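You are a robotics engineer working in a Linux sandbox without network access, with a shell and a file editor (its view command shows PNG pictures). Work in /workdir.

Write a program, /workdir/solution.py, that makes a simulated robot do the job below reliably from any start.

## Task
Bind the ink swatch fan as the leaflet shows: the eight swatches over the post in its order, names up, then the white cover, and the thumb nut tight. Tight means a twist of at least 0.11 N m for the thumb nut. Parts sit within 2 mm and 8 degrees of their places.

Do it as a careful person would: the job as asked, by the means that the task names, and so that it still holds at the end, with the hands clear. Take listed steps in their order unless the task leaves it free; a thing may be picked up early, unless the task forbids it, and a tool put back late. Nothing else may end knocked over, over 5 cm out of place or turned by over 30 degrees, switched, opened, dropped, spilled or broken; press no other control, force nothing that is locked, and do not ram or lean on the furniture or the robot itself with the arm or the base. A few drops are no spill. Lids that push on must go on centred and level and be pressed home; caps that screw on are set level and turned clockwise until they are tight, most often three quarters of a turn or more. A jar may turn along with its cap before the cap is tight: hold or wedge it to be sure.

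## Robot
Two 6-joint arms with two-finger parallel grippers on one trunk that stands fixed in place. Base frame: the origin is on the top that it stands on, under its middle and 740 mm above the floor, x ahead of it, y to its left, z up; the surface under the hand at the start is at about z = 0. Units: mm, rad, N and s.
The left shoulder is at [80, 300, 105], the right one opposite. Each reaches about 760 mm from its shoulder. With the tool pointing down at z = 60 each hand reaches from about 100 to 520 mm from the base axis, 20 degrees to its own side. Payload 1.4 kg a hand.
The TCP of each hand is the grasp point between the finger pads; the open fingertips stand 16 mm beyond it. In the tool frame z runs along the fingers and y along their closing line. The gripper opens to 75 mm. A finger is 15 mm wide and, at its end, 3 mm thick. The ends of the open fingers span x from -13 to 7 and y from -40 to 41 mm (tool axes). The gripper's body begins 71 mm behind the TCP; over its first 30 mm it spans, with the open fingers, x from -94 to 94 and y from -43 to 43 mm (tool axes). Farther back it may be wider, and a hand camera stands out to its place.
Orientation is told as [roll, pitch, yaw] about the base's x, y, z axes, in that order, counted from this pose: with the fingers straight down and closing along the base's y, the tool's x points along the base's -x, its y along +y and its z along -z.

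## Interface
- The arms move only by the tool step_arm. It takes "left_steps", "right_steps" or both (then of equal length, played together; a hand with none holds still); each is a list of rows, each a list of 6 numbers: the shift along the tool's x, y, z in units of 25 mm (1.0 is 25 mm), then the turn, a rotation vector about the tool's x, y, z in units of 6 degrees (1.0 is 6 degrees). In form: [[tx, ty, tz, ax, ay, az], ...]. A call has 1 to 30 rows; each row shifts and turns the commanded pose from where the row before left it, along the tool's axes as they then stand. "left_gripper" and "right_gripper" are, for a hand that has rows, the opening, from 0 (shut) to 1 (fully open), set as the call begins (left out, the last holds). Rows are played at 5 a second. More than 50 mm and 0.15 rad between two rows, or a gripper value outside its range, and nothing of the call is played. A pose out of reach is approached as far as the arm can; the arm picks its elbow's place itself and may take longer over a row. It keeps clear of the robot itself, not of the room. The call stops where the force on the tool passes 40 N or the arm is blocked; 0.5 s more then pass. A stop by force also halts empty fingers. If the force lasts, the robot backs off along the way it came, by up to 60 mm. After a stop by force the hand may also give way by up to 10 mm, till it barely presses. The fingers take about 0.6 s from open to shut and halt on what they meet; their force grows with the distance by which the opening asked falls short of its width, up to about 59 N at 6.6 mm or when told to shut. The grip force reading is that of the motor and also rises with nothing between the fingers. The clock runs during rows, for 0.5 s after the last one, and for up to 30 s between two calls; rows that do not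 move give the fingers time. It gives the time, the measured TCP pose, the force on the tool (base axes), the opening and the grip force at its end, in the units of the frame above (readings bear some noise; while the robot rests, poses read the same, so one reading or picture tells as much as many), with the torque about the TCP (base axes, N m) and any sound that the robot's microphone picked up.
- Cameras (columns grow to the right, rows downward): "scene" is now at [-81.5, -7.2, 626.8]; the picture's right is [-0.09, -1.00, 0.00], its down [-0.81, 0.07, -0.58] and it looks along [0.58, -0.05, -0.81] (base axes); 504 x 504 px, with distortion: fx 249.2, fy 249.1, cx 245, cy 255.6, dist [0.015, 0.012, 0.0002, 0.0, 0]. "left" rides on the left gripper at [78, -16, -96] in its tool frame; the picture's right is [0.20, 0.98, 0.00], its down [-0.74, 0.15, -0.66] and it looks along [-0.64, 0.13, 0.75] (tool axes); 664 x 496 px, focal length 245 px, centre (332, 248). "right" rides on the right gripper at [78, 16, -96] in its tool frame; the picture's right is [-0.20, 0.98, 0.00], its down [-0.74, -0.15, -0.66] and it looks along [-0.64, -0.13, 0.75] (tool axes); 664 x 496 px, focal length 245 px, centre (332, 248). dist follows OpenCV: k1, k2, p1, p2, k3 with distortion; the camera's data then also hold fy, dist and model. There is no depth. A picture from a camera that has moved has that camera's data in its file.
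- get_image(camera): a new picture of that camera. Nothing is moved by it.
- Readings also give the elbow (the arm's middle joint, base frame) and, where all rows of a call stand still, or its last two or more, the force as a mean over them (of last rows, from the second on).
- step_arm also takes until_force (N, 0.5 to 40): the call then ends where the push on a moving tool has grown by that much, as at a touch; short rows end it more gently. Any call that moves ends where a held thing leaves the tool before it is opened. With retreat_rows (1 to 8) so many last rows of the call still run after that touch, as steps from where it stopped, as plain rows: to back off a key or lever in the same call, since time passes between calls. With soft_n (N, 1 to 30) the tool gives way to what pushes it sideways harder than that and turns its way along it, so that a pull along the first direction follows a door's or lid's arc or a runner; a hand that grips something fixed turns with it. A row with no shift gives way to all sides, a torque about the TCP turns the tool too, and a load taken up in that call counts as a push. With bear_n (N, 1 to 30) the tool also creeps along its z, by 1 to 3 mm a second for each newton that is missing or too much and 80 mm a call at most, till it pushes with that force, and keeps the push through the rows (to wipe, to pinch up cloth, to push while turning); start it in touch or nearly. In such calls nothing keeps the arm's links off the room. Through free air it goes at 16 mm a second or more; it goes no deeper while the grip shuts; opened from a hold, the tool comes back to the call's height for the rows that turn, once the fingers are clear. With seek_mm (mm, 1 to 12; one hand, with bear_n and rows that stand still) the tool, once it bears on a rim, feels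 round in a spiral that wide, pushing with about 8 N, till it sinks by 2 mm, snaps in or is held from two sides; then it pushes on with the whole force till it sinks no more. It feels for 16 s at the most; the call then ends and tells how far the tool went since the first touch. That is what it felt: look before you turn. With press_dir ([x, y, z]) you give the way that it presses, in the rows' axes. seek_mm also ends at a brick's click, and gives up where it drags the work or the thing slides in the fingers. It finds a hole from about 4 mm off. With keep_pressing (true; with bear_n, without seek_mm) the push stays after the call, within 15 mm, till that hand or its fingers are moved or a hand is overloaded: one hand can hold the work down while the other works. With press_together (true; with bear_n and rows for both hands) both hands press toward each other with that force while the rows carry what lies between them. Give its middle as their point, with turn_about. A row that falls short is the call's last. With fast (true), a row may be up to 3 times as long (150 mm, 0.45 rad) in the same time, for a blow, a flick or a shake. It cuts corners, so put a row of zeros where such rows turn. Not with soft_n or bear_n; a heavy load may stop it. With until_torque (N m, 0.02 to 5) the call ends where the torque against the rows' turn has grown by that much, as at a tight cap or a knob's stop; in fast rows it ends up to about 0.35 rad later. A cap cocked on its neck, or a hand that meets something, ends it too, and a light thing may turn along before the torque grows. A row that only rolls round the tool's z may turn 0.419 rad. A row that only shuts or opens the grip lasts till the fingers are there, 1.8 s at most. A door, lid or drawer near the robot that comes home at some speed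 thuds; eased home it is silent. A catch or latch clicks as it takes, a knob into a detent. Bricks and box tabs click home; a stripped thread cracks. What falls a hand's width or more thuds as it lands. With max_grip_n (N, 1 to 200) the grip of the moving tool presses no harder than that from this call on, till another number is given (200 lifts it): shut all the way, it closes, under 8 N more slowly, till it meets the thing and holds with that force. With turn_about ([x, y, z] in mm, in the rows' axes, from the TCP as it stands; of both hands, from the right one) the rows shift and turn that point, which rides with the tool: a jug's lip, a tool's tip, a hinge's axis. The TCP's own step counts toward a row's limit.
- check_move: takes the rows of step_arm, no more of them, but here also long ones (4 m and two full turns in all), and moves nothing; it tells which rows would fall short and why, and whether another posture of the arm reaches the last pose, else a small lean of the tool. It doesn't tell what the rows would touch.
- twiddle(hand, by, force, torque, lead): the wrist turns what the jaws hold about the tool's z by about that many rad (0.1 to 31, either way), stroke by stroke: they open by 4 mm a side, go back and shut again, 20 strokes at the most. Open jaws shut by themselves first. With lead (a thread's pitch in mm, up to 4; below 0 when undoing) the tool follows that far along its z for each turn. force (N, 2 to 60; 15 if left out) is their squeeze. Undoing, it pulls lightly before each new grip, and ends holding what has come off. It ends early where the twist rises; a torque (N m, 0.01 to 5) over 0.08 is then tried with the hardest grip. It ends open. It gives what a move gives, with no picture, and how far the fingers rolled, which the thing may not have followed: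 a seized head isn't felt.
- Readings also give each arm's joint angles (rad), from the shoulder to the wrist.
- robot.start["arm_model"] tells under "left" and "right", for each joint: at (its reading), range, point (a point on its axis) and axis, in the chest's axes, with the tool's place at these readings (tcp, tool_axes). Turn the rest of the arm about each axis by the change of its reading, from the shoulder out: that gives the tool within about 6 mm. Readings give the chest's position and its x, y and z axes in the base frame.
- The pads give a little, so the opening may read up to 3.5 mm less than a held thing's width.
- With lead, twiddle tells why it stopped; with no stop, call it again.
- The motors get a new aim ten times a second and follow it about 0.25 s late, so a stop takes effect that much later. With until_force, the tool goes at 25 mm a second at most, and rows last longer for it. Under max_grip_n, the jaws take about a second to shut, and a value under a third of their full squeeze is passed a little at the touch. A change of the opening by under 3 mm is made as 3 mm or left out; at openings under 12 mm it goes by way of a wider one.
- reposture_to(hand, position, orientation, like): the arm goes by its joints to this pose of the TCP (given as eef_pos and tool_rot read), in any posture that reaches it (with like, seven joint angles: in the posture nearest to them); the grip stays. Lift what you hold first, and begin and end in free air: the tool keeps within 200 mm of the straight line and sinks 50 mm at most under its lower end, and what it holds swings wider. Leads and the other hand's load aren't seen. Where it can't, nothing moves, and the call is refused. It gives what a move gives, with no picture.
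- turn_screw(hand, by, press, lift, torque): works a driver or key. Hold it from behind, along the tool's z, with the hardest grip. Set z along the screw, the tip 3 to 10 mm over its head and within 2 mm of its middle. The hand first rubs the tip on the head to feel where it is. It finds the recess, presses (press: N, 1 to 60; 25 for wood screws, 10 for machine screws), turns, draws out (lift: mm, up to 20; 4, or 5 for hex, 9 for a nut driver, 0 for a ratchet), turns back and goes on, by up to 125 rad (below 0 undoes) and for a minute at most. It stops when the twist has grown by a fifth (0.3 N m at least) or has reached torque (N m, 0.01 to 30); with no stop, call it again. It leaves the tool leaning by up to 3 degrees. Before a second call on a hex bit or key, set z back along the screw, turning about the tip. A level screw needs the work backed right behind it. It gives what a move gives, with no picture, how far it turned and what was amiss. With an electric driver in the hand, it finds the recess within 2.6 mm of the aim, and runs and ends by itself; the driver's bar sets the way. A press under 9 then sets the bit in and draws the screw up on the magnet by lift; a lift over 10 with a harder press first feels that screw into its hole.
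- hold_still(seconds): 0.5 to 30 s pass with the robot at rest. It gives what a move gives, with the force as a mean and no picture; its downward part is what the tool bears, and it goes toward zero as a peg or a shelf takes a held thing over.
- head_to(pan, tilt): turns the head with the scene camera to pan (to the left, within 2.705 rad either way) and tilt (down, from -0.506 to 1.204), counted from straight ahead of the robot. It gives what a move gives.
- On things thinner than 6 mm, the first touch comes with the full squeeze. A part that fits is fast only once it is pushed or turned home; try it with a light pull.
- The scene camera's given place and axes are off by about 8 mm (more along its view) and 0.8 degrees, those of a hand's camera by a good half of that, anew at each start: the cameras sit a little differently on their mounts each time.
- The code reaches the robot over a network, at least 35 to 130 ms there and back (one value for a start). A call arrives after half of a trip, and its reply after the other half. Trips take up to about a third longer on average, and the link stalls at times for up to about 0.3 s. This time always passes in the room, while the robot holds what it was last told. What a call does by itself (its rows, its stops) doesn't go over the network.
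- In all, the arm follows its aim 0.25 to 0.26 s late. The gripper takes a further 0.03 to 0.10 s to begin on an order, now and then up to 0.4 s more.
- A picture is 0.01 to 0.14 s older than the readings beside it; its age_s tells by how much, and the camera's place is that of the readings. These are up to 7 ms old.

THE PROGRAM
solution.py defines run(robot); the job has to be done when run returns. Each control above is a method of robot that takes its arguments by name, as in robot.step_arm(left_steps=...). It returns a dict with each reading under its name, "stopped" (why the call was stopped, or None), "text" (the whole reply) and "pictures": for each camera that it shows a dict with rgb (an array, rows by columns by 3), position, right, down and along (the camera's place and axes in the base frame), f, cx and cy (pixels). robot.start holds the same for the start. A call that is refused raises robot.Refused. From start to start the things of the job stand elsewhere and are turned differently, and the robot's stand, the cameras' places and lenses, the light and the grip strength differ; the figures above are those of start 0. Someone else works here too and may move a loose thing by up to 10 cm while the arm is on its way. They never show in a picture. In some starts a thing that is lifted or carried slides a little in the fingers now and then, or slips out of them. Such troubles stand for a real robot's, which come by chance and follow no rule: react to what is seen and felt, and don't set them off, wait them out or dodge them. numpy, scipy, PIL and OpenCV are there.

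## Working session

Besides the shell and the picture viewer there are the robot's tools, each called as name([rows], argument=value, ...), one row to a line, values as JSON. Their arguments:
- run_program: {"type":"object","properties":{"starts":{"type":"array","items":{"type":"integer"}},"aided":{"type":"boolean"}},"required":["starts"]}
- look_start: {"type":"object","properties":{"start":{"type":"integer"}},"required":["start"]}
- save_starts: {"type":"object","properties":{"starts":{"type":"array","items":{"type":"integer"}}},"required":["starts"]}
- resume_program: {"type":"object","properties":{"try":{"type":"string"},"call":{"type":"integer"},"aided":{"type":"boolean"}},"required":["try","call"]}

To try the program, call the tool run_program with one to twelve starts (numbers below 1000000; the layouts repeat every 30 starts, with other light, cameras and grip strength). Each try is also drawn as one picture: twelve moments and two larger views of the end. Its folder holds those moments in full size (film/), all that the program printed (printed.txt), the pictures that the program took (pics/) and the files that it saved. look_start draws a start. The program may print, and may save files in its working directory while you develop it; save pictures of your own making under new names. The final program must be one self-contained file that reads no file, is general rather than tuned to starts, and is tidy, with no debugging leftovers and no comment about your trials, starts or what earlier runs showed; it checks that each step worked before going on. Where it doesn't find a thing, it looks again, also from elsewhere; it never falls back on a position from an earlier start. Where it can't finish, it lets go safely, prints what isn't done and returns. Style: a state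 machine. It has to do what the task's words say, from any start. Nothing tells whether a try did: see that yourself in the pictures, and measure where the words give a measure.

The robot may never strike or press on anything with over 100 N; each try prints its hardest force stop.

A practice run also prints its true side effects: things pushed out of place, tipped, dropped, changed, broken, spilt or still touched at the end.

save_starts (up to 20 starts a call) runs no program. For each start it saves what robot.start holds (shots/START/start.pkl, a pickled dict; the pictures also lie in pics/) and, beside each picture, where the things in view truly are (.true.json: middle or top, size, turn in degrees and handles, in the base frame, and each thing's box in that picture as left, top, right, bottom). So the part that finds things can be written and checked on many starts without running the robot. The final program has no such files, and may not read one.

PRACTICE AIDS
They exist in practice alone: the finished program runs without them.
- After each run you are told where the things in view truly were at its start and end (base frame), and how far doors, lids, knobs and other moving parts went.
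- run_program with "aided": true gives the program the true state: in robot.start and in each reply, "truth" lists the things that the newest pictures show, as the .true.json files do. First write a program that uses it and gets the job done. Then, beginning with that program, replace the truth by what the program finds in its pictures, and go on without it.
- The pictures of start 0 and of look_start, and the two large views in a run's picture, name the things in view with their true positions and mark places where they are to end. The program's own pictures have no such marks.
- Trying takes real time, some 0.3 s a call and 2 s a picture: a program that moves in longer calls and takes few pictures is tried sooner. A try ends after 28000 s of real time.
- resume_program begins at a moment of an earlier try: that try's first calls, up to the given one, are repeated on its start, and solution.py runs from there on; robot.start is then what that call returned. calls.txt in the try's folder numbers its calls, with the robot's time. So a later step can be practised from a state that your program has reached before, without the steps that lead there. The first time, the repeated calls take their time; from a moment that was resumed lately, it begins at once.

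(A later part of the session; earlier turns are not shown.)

run_program(starts=[122,123,126,138,149,124,127,130,133,140,144,145])

```text
start 122: the program ran to its end; ended at 832 s after 428 calls; force stops 0; side effects: none; picture: runs/038_start122/film.png
truly, at the start (base frame, mm): red swatch middle [252.0, 135.0, 20.0], turned 0.0 degrees; orange swatch middle [388.0, 135.0, 20.0], turned -180.0 degrees; yellow swatch middle [388.0, -185.0, 20.0], turned 0.0 degrees; green swatch middle [252.0, 275.0, 20.0], turned 0.0 degrees; blue swatch middle [252.0, -115.0, 20.0], turned -180.0 degrees; purple swatch middle [388.0, 275.0, 20.0], turned -180.0 degrees; brown swatch middle [388.0, -115.0, 20.0], turned 0.0 degrees; grey swatch middle [252.0, 205.0, 20.0], turned -180.0 degrees; fan front cover middle [388.0, 205.0, 21.0], turned 0.0 degrees; thumb nut middle [413.0, -233.0, 17.0], turned 114.0 degrees; fan back cover middle [320.0, 10.0, 32.0], turned -90.0 degrees; beige project board middle [320.0, 10.0, 23.0], turned -90.0 degrees; leaflet middle [580.0, 10.0, 133.0], turned -90.0 degrees; green t-shirt middle [521.0, 698.0, 34.0], its own corners (two of the hem, then the upper outer ends) [[489.0, 687.0, 13.0], [515.0, 680.0, 5.0], [579.0, 612.0, 5.0], [494.0, 798.0, 6.0]], the middle of its top edge [565.0, 715.0, 6.0], 21% lying open; shirt basket middle [520.0, 700.0, 43.0], turned -90.0 degrees
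truly, at the end (base frame, mm): red swatch middle [320.0, 10.0, 21.0], turned -90.0 degrees; orange swatch middle [320.0, 10.0, 23.0], turned -90.0 degrees; yellow swatch middle [321.0, 10.0, 25.0], turned -90.0 degrees; blue swatch middle [320.0, 10.0, 29.0], turned -90.0 degrees; brown swatch middle [320.0, 10.0, 33.0], turned -90.0 degrees; grey swatch middle [320.0, 10.0, 35.0], turned -90.0 degrees; fan front cover middle [320.0, 11.0, 37.0], turned -90.0 degrees; thumb nut middle [320.0, 55.0, 45.0], turned -109.0 degrees; folded red t-shirt middle [95.0, 705.0, 31.0], turned -89.0 degrees; folded red t-shirt middle [105.0, 709.0, 10.0], turned -91.0 degrees; green t-shirt middle [521.0, 698.0, 34.0], its own corners (two of the hem, then the upper outer ends) [[489.0, 687.0, 13.0], [515.0, 680.0, 5.0], [579.0, 612.0, 5.0], [494.0, 798.0, 6.0]], the middle of its top edge [565.0, 715.0, 6.0], 21% lying open; shirt basket middle [520.0, 700.0, 43.0], turned -90.0 degrees
The fan is bound and its nut is tight.
real 1865 cpu 62

start 123: the program ran to its end; ended at 791 s after 417 calls; force stops 0; side effects: none; picture: runs/038_start123/film.png
truly, at the start (base frame, mm): red swatch middle [252.0, 185.0, 20.0], turned 0.0 degrees; orange swatch middle [388.0, 185.0, 20.0], turned -180.0 degrees; yellow swatch middle [388.0, -135.0, 20.0], turned 0.0 degrees; green swatch middle [252.0, 325.0, 20.0], turned 0.0 degrees; blue swatch middle [252.0, -65.0, 20.0], turned -180.0 degrees; purple swatch middle [388.0, 325.0, 20.0], turned -180.0 degrees; brown swatch middle [388.0, -65.0, 20.0], turned 0.0 degrees; grey swatch middle [252.0, 255.0, 20.0], turned -180.0 degrees; fan front cover middle [388.0, 255.0, 21.0], turned 0.0 degrees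; thumb nut middle [338.0, -221.0, 17.0], turned 64.0 degrees; fan back cover middle [320.0, 60.0, 32.0], turned -90.0 degrees; beige project board middle [320.0, 60.0, 23.0], turned -90.0 degrees; leaflet middle [581.0, 75.0, 133.0], turned -89.0 degrees
truly, at the end (base frame, mm): orange swatch middle [320.0, 60.0, 23.0], turned -90.0 degrees; blue swatch middle [320.0, 60.0, 29.0], turned -91.0 degrees; purple swatch middle [320.0, 60.0, 31.0], turned -91.0 degrees; grey swatch middle [320.0, 60.0, 35.0], turned -90.0 degrees; fan front cover middle [320.0, 61.0, 37.0], turned -90.0 degrees; thumb nut middle [320.0, 105.0, 45.0], turned -126.0 degrees; folded red t-shirt middle [95.0, 755.0, 31.0], turned -89.0 degrees; folded red t-shirt middle [105.0, 759.0, 10.0], turned -91.0 degrees; green t-shirt middle [521.0, 748.0, 34.0], its own corners (two of the hem, then the upper outer ends) [[489.0, 737.0, 13.0], [515.0, 730.0, 5.0], [579.0, 662.0, 5.0], [494.0, 848.0, 6.0]], the middle of its top edge [565.0, 765.0, 6.0], 21% lying open; fan back cover middle [320.0, 60.0, 32.0], turned -90.0 degrees; shirt basket middle [520.0, 750.0, 43.0], turned -90.0 degrees; beige project board middle [320.0, 60.0, 23.0], turned -90.0 degrees
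The fan is bound and its nut is tight.
real 1801 cpu 60

start 126: the program ran to its end; ended at 978 s after 520 calls; force stops 0; side effects: none; picture: runs/038_start126/film.png
truly, at the start (base frame, mm): red swatch middle [302.0, 135.0, 20.0], turned 0.0 degrees; orange swatch middle [438.0, 135.0, 20.0], turned -180.0 degrees; yellow swatch middle [438.0, -185.0, 20.0], turned 0.0 degrees; green swatch middle [302.0, 275.0, 20.0], turned 0.0 degrees; blue swatch middle [302.0, -115.0, 20.0], turned -180.0 degrees; purple swatch middle [438.0, 275.0, 20.0], turned -180.0 degrees; brown swatch middle [438.0, -115.0, 20.0], turned 0.0 degrees; grey swatch middle [302.0, 205.0, 20.0], turned -180.0 degrees; fan front cover middle [438.0, 205.0, 21.0], turned 0.0 degrees; thumb nut middle [301.0, -27.0, 17.0], turned 52.0 degrees; fan back cover middle [370.0, 10.0, 32.0], turned -90.0 degrees; beige project board middle [370.0, 10.0, 23.0], turned -90.0 degrees; leaflet middle [633.0, 37.0, 133.0], turned -90.0 degrees; green t-shirt middle [571.0, 698.0, 34.0], its own corners (two of the hem, then the upper outer ends) [[539.0, 687.0, 13.0], [565.0, 680.0, 5.0], [629.0, 612.0, 5.0], [544.0, 798.0, 6.0]], the middle of its top edge [615.0, 715.0, 6.0], 21% lying open
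truly, at the end (base frame, mm): fan front cover middle [369.0, 11.0, 37.0], turned -90.0 degrees; thumb nut middle [370.0, 55.0, 45.0], turned -48.0 degrees; folded red t-shirt middle [145.0, 705.0, 31.0], turned -89.0 degrees; folded red t-shirt middle [155.0, 709.0, 10.0], turned -91.0 degrees; green t-shirt middle [571.0, 698.0, 34.0], its own corners (two of the hem, then the upper outer ends) [[539.0, 687.0, 13.0], [565.0, 680.0, 5.0], [629.0, 612.0, 5.0], [544.0, 798.0, 6.0]], the middle of its top edge [615.0, 715.0, 6.0], 21% lying open; shirt basket middle [570.0, 700.0, 43.0], turned -90.0 degrees
turn_nut: stopped in row 6 (left hand): the held thing left the tool; the commanded pose is now the measured one
Not done: the nut is on the post, but not known to be tight.
real 2244 cpu 83

start 138: the program ran to its end; ended at 932 s after 457 calls; force stops 0; side effects: none; picture: runs/038_start138/film.png
truly, at the start (base frame, mm): red swatch middle [302.0, 85.0, 20.0], turned 0.0 degrees; orange swatch middle [438.0, 85.0, 20.0], turned -180.0 degrees; yellow swatch middle [438.0, -235.0, 20.0], turned 0.0 degrees; green swatch middle [302.0, 225.0, 20.0], turned 0.0 degrees; blue swatch middle [302.0, -165.0, 20.0], turned -180.0 degrees; purple swatch middle [438.0, 225.0, 20.0], turned -180.0 degrees; brown swatch middle [438.0, -165.0, 20.0], turned 0.0 degrees; grey swatch middle [302.0, 155.0, 20.0], turned -180.0 degrees; fan front cover middle [438.0, 155.0, 21.0], turned 0.0 degrees; thumb nut middle [493.0, -286.0, 17.0], turned 135.0 degrees; fan back cover middle [370.0, -40.0, 32.0], turned -90.0 degrees; beige project board middle [370.0, -40.0, 23.0], turned -90.0 degrees; leaflet middle [625.0, -55.0, 133.0],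 turned -89.0 degrees; green t-shirt middle [571.0, 648.0, 34.0], its own corners (two of the hem, then the upper outer ends) [[539.0, 637.0, 13.0], [565.0, 630.0, 5.0], [629.0, 562.0, 5.0], [544.0, 748.0, 6.0]], the middle of its top edge [615.0, 665.0, 6.0], 21% lying open; shirt basket middle [570.0, 650.0, 43.0], turned -90.0 degrees; folded red t-shirt middle [145.0, 655.0, 31.0], turned -89.0 degrees
truly, at the end (base frame, mm): orange swatch middle [370.0, -39.0, 23.0], turned -90.0 degrees; yellow swatch middle [370.0, -39.0, 25.0], turned -90.0 degrees; green swatch middle [370.0, -39.0, 27.0], turned -90.0 degrees; purple swatch middle [370.0, -39.0, 31.0], turned -90.0 degrees; grey swatch middle [370.0, -39.0, 35.0], turned -90.0 degrees; fan front cover middle [370.0, -39.0, 37.0], turned -90.0 degrees; thumb nut middle [370.0, 5.0, 45.0], turned 129.0 degrees; folded red t-shirt middle [145.0, 655.0, 31.0], turned -89.0 degrees; folded red t-shirt middle [155.0, 659.0, 10.0], turned -91.0 degrees; green t-shirt middle [571.0, 648.0, 34.0], its own corners (two of the hem, then the upper outer ends) [[539.0, 637.0, 13.0], [565.0, 630.0, 5.0], [629.0, 562.0, 5.0], [544.0, 748.0, 6.0]], the middle of its top edge [615.0, 665.0, 6.0], 21% lying open; shirt basket middle [570.0, 650.0, 43.0], turned -90.0 degrees; fan back cover middle [370.0, -40.0, 32.0], turned -90.0 degrees; beige project board middle [370.0, -40.0, 23.0], turned -90.0 degrees
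pick: stopped in row 4 (left hand): the held thing left the tool; the commanded pose is now the measured one
pick: the purple part isn't as it was in the fingers
recover: stopped in row 1 (left hand): the held thing left the tool; the commanded pose is now the measured one
The fan is bound and its nut is tight.
real 2044 cpu 70

start 149: the program ran to its end; ended at 758 s after 402 calls; force stops 0; side effects: none; picture: runs/038_start149/film.png
truly, at the start (base frame, mm): red swatch middle [202.0, 185.0, 20.0], turned 0.0 degrees; orange swatch middle [338.0, 185.0, 20.0], turned -180.0 degrees; yellow swatch middle [338.0, -135.0, 20.0], turned 0.0 degrees; green swatch middle [202.0, 325.0, 20.0], turned 0.0 degrees; blue swatch middle [202.0, -65.0, 20.0], turned -180.0 degrees; purple swatch middle [338.0, 325.0, 20.0], turned -180.0 degrees; brown swatch middle [338.0, -65.0, 20.0], turned 0.0 degrees; grey swatch middle [202.0, 255.0, 20.0], turned -180.0 degrees; fan front cover middle [338.0, 255.0, 21.0], turned 0.0 degrees; thumb nut middle [200.0, 28.0, 17.0], turned 144.0 degrees; leaflet middle [525.0, 80.0, 133.0], turned -89.0 degrees; fan back cover middle [270.0, 60.0, 32.0], turned -90.0 degrees; beige project board middle [270.0, 60.0, 23.0], turned -90.0 degrees
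truly, at the end (base frame, mm): blue swatch middle [270.0, 60.0, 29.0], turned -91.0 degrees; fan front cover middle [269.0, 60.0, 37.0], turned -90.0 degrees; thumb nut middle [270.0, 105.0, 45.0], turned 50.0 degrees; fan back cover middle [270.0, 60.0, 32.0], turned -90.0 degrees; beige project board middle [270.0, 60.0, 23.0], turned -90.0 degrees; green t-shirt middle [471.0, 748.0, 34.0], its own corners (two of the hem, then the upper outer ends) [[439.0, 737.0, 13.0], [465.0, 730.0, 5.0], [529.0, 662.0, 5.0], [444.0, 848.0, 6.0]], the middle of its top edge [515.0, 765.0, 6.0], 21% lying open; shirt basket middle [470.0, 750.0, 43.0], turned -90.0 degrees; leaflet middle [525.0, 80.0, 133.0], turned -89.0 degrees; folded red t-shirt middle [45.0, 755.0, 31.0], turned -89.0 degrees; folded red t-shirt middle [55.0, 759.0, 10.0], turned -91.0 degrees
The fan is bound and its nut is tight.
real 1766 cpu 75

start 124: the program ran to its end; ended at 899 s after 470 calls; force stops 0; side effects: none; picture: runs/038_start124/film.png
truly, at the start (base frame, mm): red swatch middle [252.0, 135.0, 20.0], turned 0.0 degrees; orange swatch middle [388.0, 135.0, 20.0], turned -180.0 degrees; yellow swatch middle [388.0, -185.0, 20.0], turned 0.0 degrees; green swatch middle [252.0, 275.0, 20.0], turned 0.0 degrees; blue swatch middle [252.0, -115.0, 20.0], turned -180.0 degrees; purple swatch middle [388.0, 275.0, 20.0], turned -180.0 degrees; brown swatch middle [388.0, -115.0, 20.0], turned 0.0 degrees; grey swatch middle [252.0, 205.0, 20.0], turned -180.0 degrees; fan front cover middle [388.0, 205.0, 21.0], turned 0.0 degrees; thumb nut middle [278.0, -284.0, 17.0], turned 54.0 degrees; fan back cover middle [320.0, 10.0, 32.0], turned -90.0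 degrees; beige project board middle [320.0, 10.0, 23.0], turned -90.0 degrees; leaflet middle [583.0, -7.0, 133.0], turned -91.0 degrees; green t-shirt middle [521.0, 698.0, 34.0], its own corners (two of the hem, then the upper outer ends) [[489.0, 687.0, 13.0], [515.0, 680.0, 5.0], [579.0, 612.0, 5.0], [494.0, 798.0, 6.0]], the middle of its top edge [565.0, 715.0, 6.0], 21% lying open; shirt basket middle [520.0, 700.0, 43.0], turned -90.0 degrees
truly, at the end (base frame, mm): red swatch middle [319.0, 11.0, 21.0], turned -91.0 degrees; yellow swatch middle [320.0, 11.0, 25.0], turned -90.0 degrees; green swatch middle [320.0, 11.0, 27.0], turned -90.0 degrees; purple swatch middle [320.0, 11.0, 31.0], turned -90.0 degrees; grey swatch middle [320.0, 11.0, 35.0], turned -90.0 degrees; fan front cover middle [320.0, 11.0, 37.0], turned -90.0 degrees; thumb nut middle [320.0, 55.0, 45.0], turned 77.0 degrees; folded red t-shirt middle [95.0, 705.0, 31.0], turned -89.0 degrees; folded red t-shirt middle [105.0, 709.0, 10.0], turned -91.0 degrees; green t-shirt middle [521.0, 698.0, 34.0], its own corners (two of the hem, then the upper outer ends) [[489.0, 687.0, 13.0], [515.0, 680.0, 5.0], [579.0, 612.0, 5.0], [494.0, 798.0, 6.0]], the middle of its top edge [565.0, 715.0, 6.0], 21% lying open; shirt basket middle [520.0, 700.0, 43.0], turned -90.0 degrees
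The fan is bound and its nut is tight.
real 2002 cpu 85

start 127: the program ran to its end; ended at 847 s after 421 calls; force stops 0; side effects: none; picture: runs/038_start127/film.png
truly, at the start (base frame, mm): red swatch middle [302.0, 185.0, 20.0], turned 0.0 degrees; orange swatch middle [438.0, 185.0, 20.0], turned -180.0 degrees; yellow swatch middle [438.0, -135.0, 20.0], turned 0.0 degrees; green swatch middle [302.0, 325.0, 20.0], turned 0.0 degrees; blue swatch middle [302.0, -65.0, 20.0], turned -180.0 degrees; purple swatch middle [438.0, 325.0, 20.0], turned -180.0 degrees; brown swatch middle [438.0, -65.0, 20.0], turned 0.0 degrees; grey swatch middle [302.0, 255.0, 20.0], turned -180.0 degrees; fan front cover middle [438.0, 255.0, 21.0], turned 0.0 degrees; thumb nut middle [288.0, -222.0, 17.0], turned -128.0 degrees; fan back cover middle [370.0, 60.0, 32.0], turned -90.0 degrees; beige project board middle [370.0, 60.0, 23.0], turned -90.0 degrees; leaflet middle [630.0, 60.0, 133.0], turned -90.0 degrees
truly, at the end (base frame, mm): red swatch middle [370.0, 60.0, 21.0], turned -90.0 degrees; yellow swatch middle [370.0, 61.0, 25.0], turned -90.0 degrees; blue swatch middle [370.0, 60.0, 29.0], turned -90.0 degrees; brown swatch middle [370.0, 61.0, 33.0], turned -90.0 degrees; grey swatch middle [370.0, 60.0, 35.0], turned -90.0 degrees; fan front cover middle [370.0, 60.0, 37.0], turned -91.0 degrees; thumb nut middle [370.0, 105.0, 45.0], turned 18.0 degrees; folded red t-shirt middle [145.0, 755.0, 31.0], turned -89.0 degrees; folded red t-shirt middle [155.0, 759.0, 10.0], turned -91.0 degrees; fan back cover middle [370.0, 60.0, 32.0], turned -90.0 degrees; beige project board middle [370.0, 60.0, 23.0], turned -90.0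 degrees
The fan is bound and its nut is tight.
real 1811 cpu 61

start 130: the program ran to its end; ended at 792 s after 417 calls; force stops 0; side effects: none; picture: runs/038_start130/film.png
truly, at the start (base frame, mm): red swatch middle [202.0, 85.0, 20.0], turned 0.0 degrees; orange swatch middle [338.0, 85.0, 20.0], turned -180.0 degrees; yellow swatch middle [338.0, -235.0, 20.0], turned 0.0 degrees; green swatch middle [202.0, 225.0, 20.0], turned 0.0 degrees; blue swatch middle [202.0, -165.0, 20.0], turned -180.0 degrees; purple swatch middle [338.0, 225.0, 20.0], turned -180.0 degrees; brown swatch middle [338.0, -165.0, 20.0], turned 0.0 degrees; grey swatch middle [202.0, 155.0, 20.0], turned -180.0 degrees; fan front cover middle [338.0, 155.0, 21.0], turned 0.0 degrees; thumb nut middle [287.0, -308.0, 17.0], turned -53.0 degrees; leaflet middle [536.0, -27.0, 133.0], turned -91.0 degrees; fan back cover middle [270.0, -40.0, 32.0], turned -90.0 degrees; beige project board middle [270.0, -40.0, 23.0], turned -90.0 degrees; green t-shirt middle [471.0, 648.0, 34.0], its own corners (two of the hem, then the upper outer ends) [[439.0, 637.0, 13.0], [465.0, 630.0, 5.0], [529.0, 562.0, 5.0], [444.0, 748.0, 6.0]], the middle of its top edge [515.0, 665.0, 6.0], 21% lying open; shirt basket middle [470.0, 650.0, 43.0], turned -90.0 degrees
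truly, at the end (base frame, mm): red swatch middle [269.0, -40.0, 21.0], turned -91.0 degrees; orange swatch middle [269.0, -40.0, 23.0], turned -91.0 degrees; yellow swatch middle [270.0, -40.0, 25.0], turned -91.0 degrees; green swatch middle [270.0, -41.0, 27.0], turned -90.0 degrees; blue swatch middle [270.0, -41.0, 29.0], turned -90.0 degrees; purple swatch middle [270.0, -41.0, 31.0], turned -91.0 degrees; brown swatch middle [269.0, -40.0, 33.0], turned -91.0 degrees; grey swatch middle [269.0, -40.0, 35.0], turned -91.0 degrees; fan front cover middle [269.0, -40.0, 37.0], turned -90.0 degrees; thumb nut middle [270.0, 5.0, 45.0], turned -46.0 degrees; green t-shirt middle [471.0, 648.0, 34.0], its own corners (two of the hem, then the upper outer ends) [[439.0, 637.0, 13.0], [465.0, 630.0, 5.0], [529.0, 562.0, 5.0], [444.0, 748.0, 6.0]], the middle of its top edge [515.0, 665.0, 6.0], 21% lying open; shirt basket middle [470.0, 650.0, 43.0], turned -90.0 degrees; folded red t-shirt middle [45.0, 655.0, 31.0], turned -89.0 degrees; folded red t-shirt middle [55.0, 659.0, 10.0], turned -91.0 degrees; fan back cover middle [270.0, -40.0, 32.0], turned -90.0 degrees; beige project board middle [270.0, -40.0, 23.0], turned -90.0 degrees
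The fan is bound and its nut is tight.
real 1831 cpu 66

start 133: the program ran to its end; ended at 854 s after 449 calls; force stops 0; side effects: none; picture: runs/038_start133/film.png
truly, at the start (base frame, mm): red swatch middle [252.0, 85.0, 20.0], turned 0.0 degrees; orange swatch middle [388.0, 85.0, 20.0], turned -180.0 degrees; yellow swatch middle [388.0, -235.0, 20.0], turned 0.0 degrees; green swatch middle [252.0, 225.0, 20.0], turned 0.0 degrees; blue swatch middle [252.0, -165.0, 20.0], turned -180.0 degrees; purple swatch middle [388.0, 225.0, 20.0], turned -180.0 degrees; brown swatch middle [388.0, -165.0, 20.0], turned 0.0 degrees; grey swatch middle [252.0, 155.0, 20.0], turned -180.0 degrees; fan front cover middle [388.0, 155.0, 21.0], turned 0.0 degrees; thumb nut middle [410.0, -298.0, 17.0], turned -100.0 degrees; leaflet middle [578.0, -77.0, 133.0], turned -91.0 degrees; fan back cover middle [320.0, -40.0, 32.0], turned -90.0 degrees; beige project board middle [320.0, -40.0, 23.0], turned -90.0 degrees; green t-shirt middle [521.0, 648.0, 34.0], its own corners (two of the hem, then the upper outer ends) [[489.0, 637.0, 13.0], [515.0, 630.0, 5.0], [579.0, 562.0, 5.0], [494.0, 748.0, 6.0]], the middle of its top edge [565.0, 665.0, 6.0], 21% lying open; shirt basket middle [520.0, 650.0, 43.0], turned -90.0 degrees
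truly, at the end (base frame, mm): orange swatch middle [320.0, -40.0, 23.0], turned -89.0 degrees; yellow swatch middle [320.0, -40.0, 25.0], turned -90.0 degrees; blue swatch middle [320.0, -40.0, 29.0], turned -90.0 degrees; grey swatch middle [320.0, -40.0, 35.0], turned -90.0 degrees; fan front cover middle [320.0, -40.0, 37.0], turned -90.0 degrees; thumb nut middle [320.0, 5.0, 45.0], turned 51.0 degrees; folded red t-shirt middle [95.0, 655.0, 31.0], turned -89.0 degrees; folded red t-shirt middle [105.0, 659.0, 10.0], turned -91.0 degrees; green t-shirt middle [521.0, 648.0, 34.0], its own corners (two of the hem, then the upper outer ends) [[489.0, 637.0, 13.0], [515.0, 630.0, 5.0], [579.0, 562.0, 5.0], [494.0, 748.0, 6.0]], the middle of its top edge [565.0, 665.0, 6.0], 21% lying open; shirt basket middle [520.0, 650.0, 43.0], turned -90.0 degrees; fan back cover middle [320.0, -40.0, 32.0], turned -90.0 degrees; beige project board middle [320.0, -40.0, 23.0], turned -90.0 degrees
The fan is bound and its nut is tight.
real 1839 cpu 69

start 140: the program ran to its end; ended at 793 s after 410 calls; force stops 0; side effects: none; picture: runs/038_start140/film.png
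truly, at the start (base frame, mm): red swatch middle [302.0, 185.0, 20.0], turned 0.0 degrees; orange swatch middle [438.0, 185.0, 20.0], turned -180.0 degrees; yellow swatch middle [438.0, -135.0, 20.0], turned 0.0 degrees; green swatch middle [302.0, 325.0, 20.0], turned 0.0 degrees; blue swatch middle [302.0, -65.0, 20.0], turned -180.0 degrees; purple swatch middle [438.0, 325.0, 20.0], turned -180.0 degrees; brown swatch middle [438.0, -65.0, 20.0], turned 0.0 degrees; grey swatch middle [302.0, 255.0, 20.0], turned -180.0 degrees; fan front cover middle [438.0, 255.0, 21.0], turned 0.0 degrees; thumb nut middle [400.0, -225.0, 17.0], turned -92.0 degrees; fan back cover middle [370.0, 60.0, 32.0], turned -90.0 degrees; beige project board middle [370.0, 60.0, 23.0], turned -90.0 degrees; leaflet middle [630.0, 60.0, 133.0], turned -90.0 degrees
truly, at the end (base frame, mm): red swatch middle [369.0, 60.0, 21.0], turned -91.0 degrees; green swatch middle [369.0, 60.0, 27.0], turned -91.0 degrees; fan front cover middle [370.0, 61.0, 37.0], turned -91.0 degrees; thumb nut middle [370.0, 105.0, 45.0], turned 60.0 degrees; folded red t-shirt middle [145.0, 755.0, 31.0], turned -89.0 degrees; folded red t-shirt middle [155.0, 759.0, 10.0], turned -91.0 degrees; fan back cover middle [370.0, 60.0, 32.0], turned -90.0 degrees; beige project board middle [370.0, 60.0, 23.0], turned -90.0 degrees
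The fan is bound and its nut is tight.
real 1757 cpu 56

start 144: the program ran to its end; ended at 775 s after 418 calls; force stops 0; side effects: none; picture: runs/038_start144/film.png
truly, at the start (base frame, mm): red swatch middle [202.0, 185.0, 20.0], turned 0.0 degrees; orange swatch middle [338.0, 185.0, 20.0], turned -180.0 degrees; yellow swatch middle [338.0, -135.0, 20.0], turned 0.0 degrees; green swatch middle [202.0, 325.0, 20.0], turned 0.0 degrees; blue swatch middle [202.0, -65.0, 20.0], turned -180.0 degrees; purple swatch middle [338.0, 325.0, 20.0], turned -180.0 degrees; brown swatch middle [338.0, -65.0, 20.0], turned 0.0 degrees; grey swatch middle [202.0, 255.0, 20.0], turned -180.0 degrees; fan front cover middle [338.0, 255.0, 21.0], turned 0.0 degrees; thumb nut middle [179.0, -220.0, 17.0], turned 149.0 degrees; leaflet middle [532.0, 77.0, 133.0], turned -92.0 degrees; fan back cover middle [270.0, 60.0, 32.0], turned -90.0 degrees; beige project board middle [270.0, 60.0, 23.0], turned -90.0 degrees
truly, at the end (base frame, mm): yellow swatch middle [270.0, 60.0, 25.0], turned -91.0 degrees; blue swatch middle [270.0, 60.0, 29.0], turned -91.0 degrees; brown swatch middle [270.0, 60.0, 33.0], turned -91.0 degrees; grey swatch middle [270.0, 61.0, 35.0], turned -91.0 degrees; fan front cover middle [270.0, 61.0, 37.0], turned -90.0 degrees; thumb nut middle [270.0, 105.0, 45.0], turned -54.0 degrees; green t-shirt middle [471.0, 748.0, 34.0], its own corners (two of the hem, then the upper outer ends) [[439.0, 737.0, 13.0], [465.0, 730.0, 5.0], [529.0, 662.0, 5.0], [444.0, 848.0, 6.0]], the middle of its top edge [515.0, 765.0, 6.0], 21% lying open; shirt basket middle [470.0, 750.0, 43.0], turned -90.0 degrees; beige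 project board middle [270.0, 60.0, 23.0], turned -90.0 degrees; folded red t-shirt middle [45.0, 755.0, 31.0], turned -89.0 degrees; folded red t-shirt middle [55.0, 759.0, 10.0], turned -91.0 degrees
The fan is bound and its nut is tight.
real 1767 cpu 63

start 145: the program ran to its end; ended at 794 s after 414 calls; force stops 0; side effects: none; picture: runs/038_start145/film.png
truly, at the start (base frame, mm): red swatch middle [202.0, 185.0, 20.0], turned 0.0 degrees; orange swatch middle [338.0, 185.0, 20.0], turned -180.0 degrees; yellow swatch middle [338.0, -135.0, 20.0], turned 0.0 degrees; green swatch middle [202.0, 325.0, 20.0], turned 0.0 degrees; blue swatch middle [202.0, -65.0, 20.0], turned -180.0 degrees; purple swatch middle [338.0, 325.0, 20.0], turned -180.0 degrees; brown swatch middle [338.0, -65.0, 20.0], turned 0.0 degrees; grey swatch middle [202.0, 255.0, 20.0], turned -180.0 degrees; fan front cover middle [338.0, 255.0, 21.0], turned 0.0 degrees; thumb nut middle [218.0, -226.0, 17.0], turned -60.0 degrees; fan back cover middle [270.0, 60.0, 32.0], turned -90.0 degrees; beige project board middle [270.0, 60.0, 23.0], turned -90.0 degrees; leaflet middle [533.0, -7.0, 133.0], turned -88.0 degrees
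truly, at the end (base frame, mm): red swatch middle [270.0, 60.0, 21.0], turned -90.0 degrees; yellow swatch middle [269.0, 60.0, 25.0], turned -90.0 degrees; blue swatch middle [270.0, 60.0, 29.0], turned -90.0 degrees; brown swatch middle [270.0, 61.0, 33.0], turned -90.0 degrees; fan front cover middle [270.0, 60.0, 37.0], turned -90.0 degrees; thumb nut middle [270.0, 105.0, 45.0], turned 94.0 degrees; green t-shirt middle [471.0, 748.0, 34.0], its own corners (two of the hem, then the upper outer ends) [[439.0, 737.0, 13.0], [465.0, 730.0, 5.0], [529.0, 662.0, 5.0], [444.0, 848.0, 6.0]], the middle of its top edge [515.0, 765.0, 6.0], 21% lying open; shirt basket middle [470.0, 750.0, 43.0], turned -90.0 degrees; fan back cover middle [270.0, 60.0, 32.0], turned -90.0 degrees; beige project board middle [270.0, 60.0, 23.0], turned -90.0 degrees; folded red t-shirt middle [45.0, 755.0, 31.0], turned -89.0 degrees; folded red t-shirt middle [55.0, 759.0, 10.0], turned -91.0 degrees
The fan is bound and its nut is tight.
real 1913 cpu 62
```

```bash
cd /workdir; ls runs | tail -15; grep -n -i "stroke\|nut\|regrip" runs/038_start126/log.txt | tail -80
```

```text
035_start101
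036_start96
037_start101
038_start122
038_start123
038_start124
038_start126
038_start127
038_start130
038_start133
038_start138
038_start140
038_start144
038_start145
038_start149
438:[426 817s] STATE turn_nut nut
439:[427 818s] stroke 3.6 [0.19] 22.4 [ 4.71  2.22 13.1 ] idle 0.07
440:[428 820s] STATE regrip nut
441:[431 824s]    see l [-0.2 -0.2  0.  -0.  -0.   0. ] n2 [217 251] boa60/60 blo10/13 bar49/57 cov38/59 nut60/62  
442:[431 824s] nut True -0.5 [-0.51  0.44  0.64]
443:[432 826s] STATE turn_nut nut
444:[433 828s] stroke 3.6 [0.18] 22.4 [ 4.37  2.62 10.36] idle 0.07
445:[434 830s] STATE regrip nut
446:[437 834s]    see l [ 0.   0.1  0.2  0.   0.  -0. ] n2 [214 251] boa60/60 blo5/13 bar50/57 cov39/59 nut60/62  
447:[437 834s] nut True -0.5 [0.02 0.01 0.52]
448:[438 837s] STATE turn_nut nut
449:[439 839s] stroke 3.6 [0.2] 22.4 [ 4.9   1.87 11.58] idle 0.07
450:[440 840s] STATE regrip nut
451:[443 844s]    see l [ 0.3 -0.1 -0.2 -0.  -0.  -0. ] n2 [216 249] boa60/60 blo8/12 bar51/57 cov39/58 nut58/62  
452:[443 844s] nut True -0.5 [-0.26  0.05 -0.59]
453:[444 846s] STATE turn_nut nut
454:[445 848s] stroke 3.6 [0.18] 22.4 [ 4.95  2.41 11.53] idle 0.07
455:[446 850s] STATE regrip nut
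456:[449 854s]    see l [ 0.  0. -0. -0. -0.  0.] n2 [204 245] boa59/59 blo9/11 bar46/54 cov35/59 nut55/62  
457:[449 854s] nut True -0.5 [-0.53 -0.4  -1.29]
458:[450 856s] STATE turn_nut nut
459:[451 858s] stroke 3.6 [0.18] 22.4 [ 4.6   2.54 11.52] idle 0.07
460:[452 860s] STATE regrip nut
461:[455 864s]    see l [-0.1  0.1  0.1  0.1 -0.  -0. ] n2 [218 251] boa60/60 blo12/13 bar50/58 cov37/58 nut59/62  
462:[455 864s] nut True -0.5 [0.08 0.2  1.44]
463:[456 866s] STATE turn_nut nut
464:[457 868s] stroke 3.6 [0.17] 22.4 [ 4.73  2.04 13.12] idle 0.07
465:[458 870s] STATE regrip nut
466:[461 874s]    see l [-0.2 -0.2 -0.1 -0.   0.   0. ] n2 [213 248] boa60/60 blo8/13 bar49/56 cov38/57 nut58/62  
467:[461 874s] nut True -0.5 [-0.28  0.46  0.26]
468:[462 876s] STATE turn_nut nut
469:[463 878s] stroke 3.6 [0.17] 22.4 [4.39 1.96 9.9 ] idle 0.07
470:[464 880s] STATE regrip nut
471:[467 884s]    see l [-0.1  0.   0.  -0.  -0.  -0. ] n2 [211 248] boa60/60 blo7/12 bar50/55 cov37/59 nut57/62  
472:[467 884s] nut True -0.4 [-1.02 -0.46 -0.6 ]
473:[468 886s] STATE turn_nut nut
474:[469 888s] stroke 3.6 [0.16] 22.4 [ 4.07  2.07 11.8 ] idle 0.07
475:[470 890s] STATE regrip nut
476:[473 894s]    see l [ 0.3  0.2  0.1  0.   0.  -0. ] n2 [207 245] boa60/60 blo11/12 bar45/54 cov34/57 nut57/62  
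477:[473 894s] nut True -0.5 [-0.   -0.24 -1.19]
478:[474 897s] STATE turn_nut nut
479:[475 898s] stroke 3.6 [0.21] 22.4 [ 4.53  1.89 10.84] idle 0.07
480:[476 900s] STATE regrip nut
481:[479 904s]    see l [-0.1 -0.2  0.  -0.  -0.1 -0. ] n2 [217 248] boa60/60 blo11/12 bar49/56 cov37/58 nut60/62  
482:[479 904s] nut True -0.6 [-0.8  -0.18  0.36]
483:[480 907s] STATE turn_nut nut
484:[481 909s] stroke 3.6 [0.24] 22.4 [ 4.45  2.1  10.61] idle 0.07
485:[482 910s] STATE regrip nut
486:[485 914s]    see l [ 0.   0.1 -0.2  0.   0.   0. ] n2 [211 251] boa60/60 blo8/13 bar49/57 cov38/59 nut56/62  
487:[485 914s] nut True -0.5 [-0.59  0.11  0.36]
488:[486 917s] STATE turn_nut nut
489:[487 918s] stroke 3.6 [0.16] 22.4 [ 4.33  2.26 10.88] idle 0.07
490:[488 920s] STATE regrip nut
491:[491 924s]    see l [-0.  -0.2  0.2 -0.1 -0.   0.1] n2 [210 246] boa59/59 blo8/12 bar48/55 cov38/58 nut57/62  
492:[491 924s] nut True -0.6 [-0.81  0.74 -2.08]
493:[492 926s] STATE turn_nut nut
494:[493 928s] stroke 3.61 [0.14] 22.4 [ 4.03  1.93 10.91] idle 0.07
495:[494 929s] STATE regrip nut
496:[497 933s]    see l [ 0.1 -0.2 -0.  -0.   0.   0. ] n2 [214 250] boa59/59 blo9/13 bar48/57 cov38/59 nut60/62  
497:[497 933s] nut True -0.6 [0.45 0.18 0.51]
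498:[498 936s] STATE turn_nut nut
500:[500 940s] PRINT turn_nut: stopped in row 6 (left hand): the held thing left the tool; the commanded pose is now the measured one
501:[500 940s] STATE recover nut
502:[502 942s] STATE regrip nut
503:[506 951s]    see l [ 0.5 -0.1  0.1  0.   0.   0. ] n2 [211 248] boa60/60 blo12/12 bar47/56 cov35/58 nut57/62  
504:[506 951s] nut True -0.3 [-0.15 -0.14  0.22]
505:[507 954s] STATE turn_nut nut
506:[508 956s] stroke 3.6 [0.18] 22.4 [ 4.4   2.12 12.26] idle 0.07
507:[509 957s] STATE regrip nut
508:[512 961s]    see l [-0.   0.3 -0.  -0.  -0.  -0. ] n2 [209 249] boa60/60 blo10/12 bar48/57 cov38/58 nut53/62  
509:[512 961s] nut True -0.2 [-0.36  0.09 -0.56]
510:[513 963s] STATE turn_nut nut
511:[514 965s] stroke 3.6 [0.13] 22.4 [ 3.89  2.17 12.62] idle 0.07
512:[515 967s] STATE regrip nut
513:[518 971s]    see l [-0.2 -0.1  0.  -0.  -0.  -0. ] n2 [216 253] boa60/60 blo9/13 bar51/58 cov37/60 nut59/62  
514:[518 971s] nut True -0.2 [0.75 0.2  0.73]
515:[518 971s] STATE give_up nut
516:[519 972s] STATE finish nut
517:[520 978s] STATE report nut
518:[520 978s] PRINT Not done: the nut is on the post, but not known to be tight.
```

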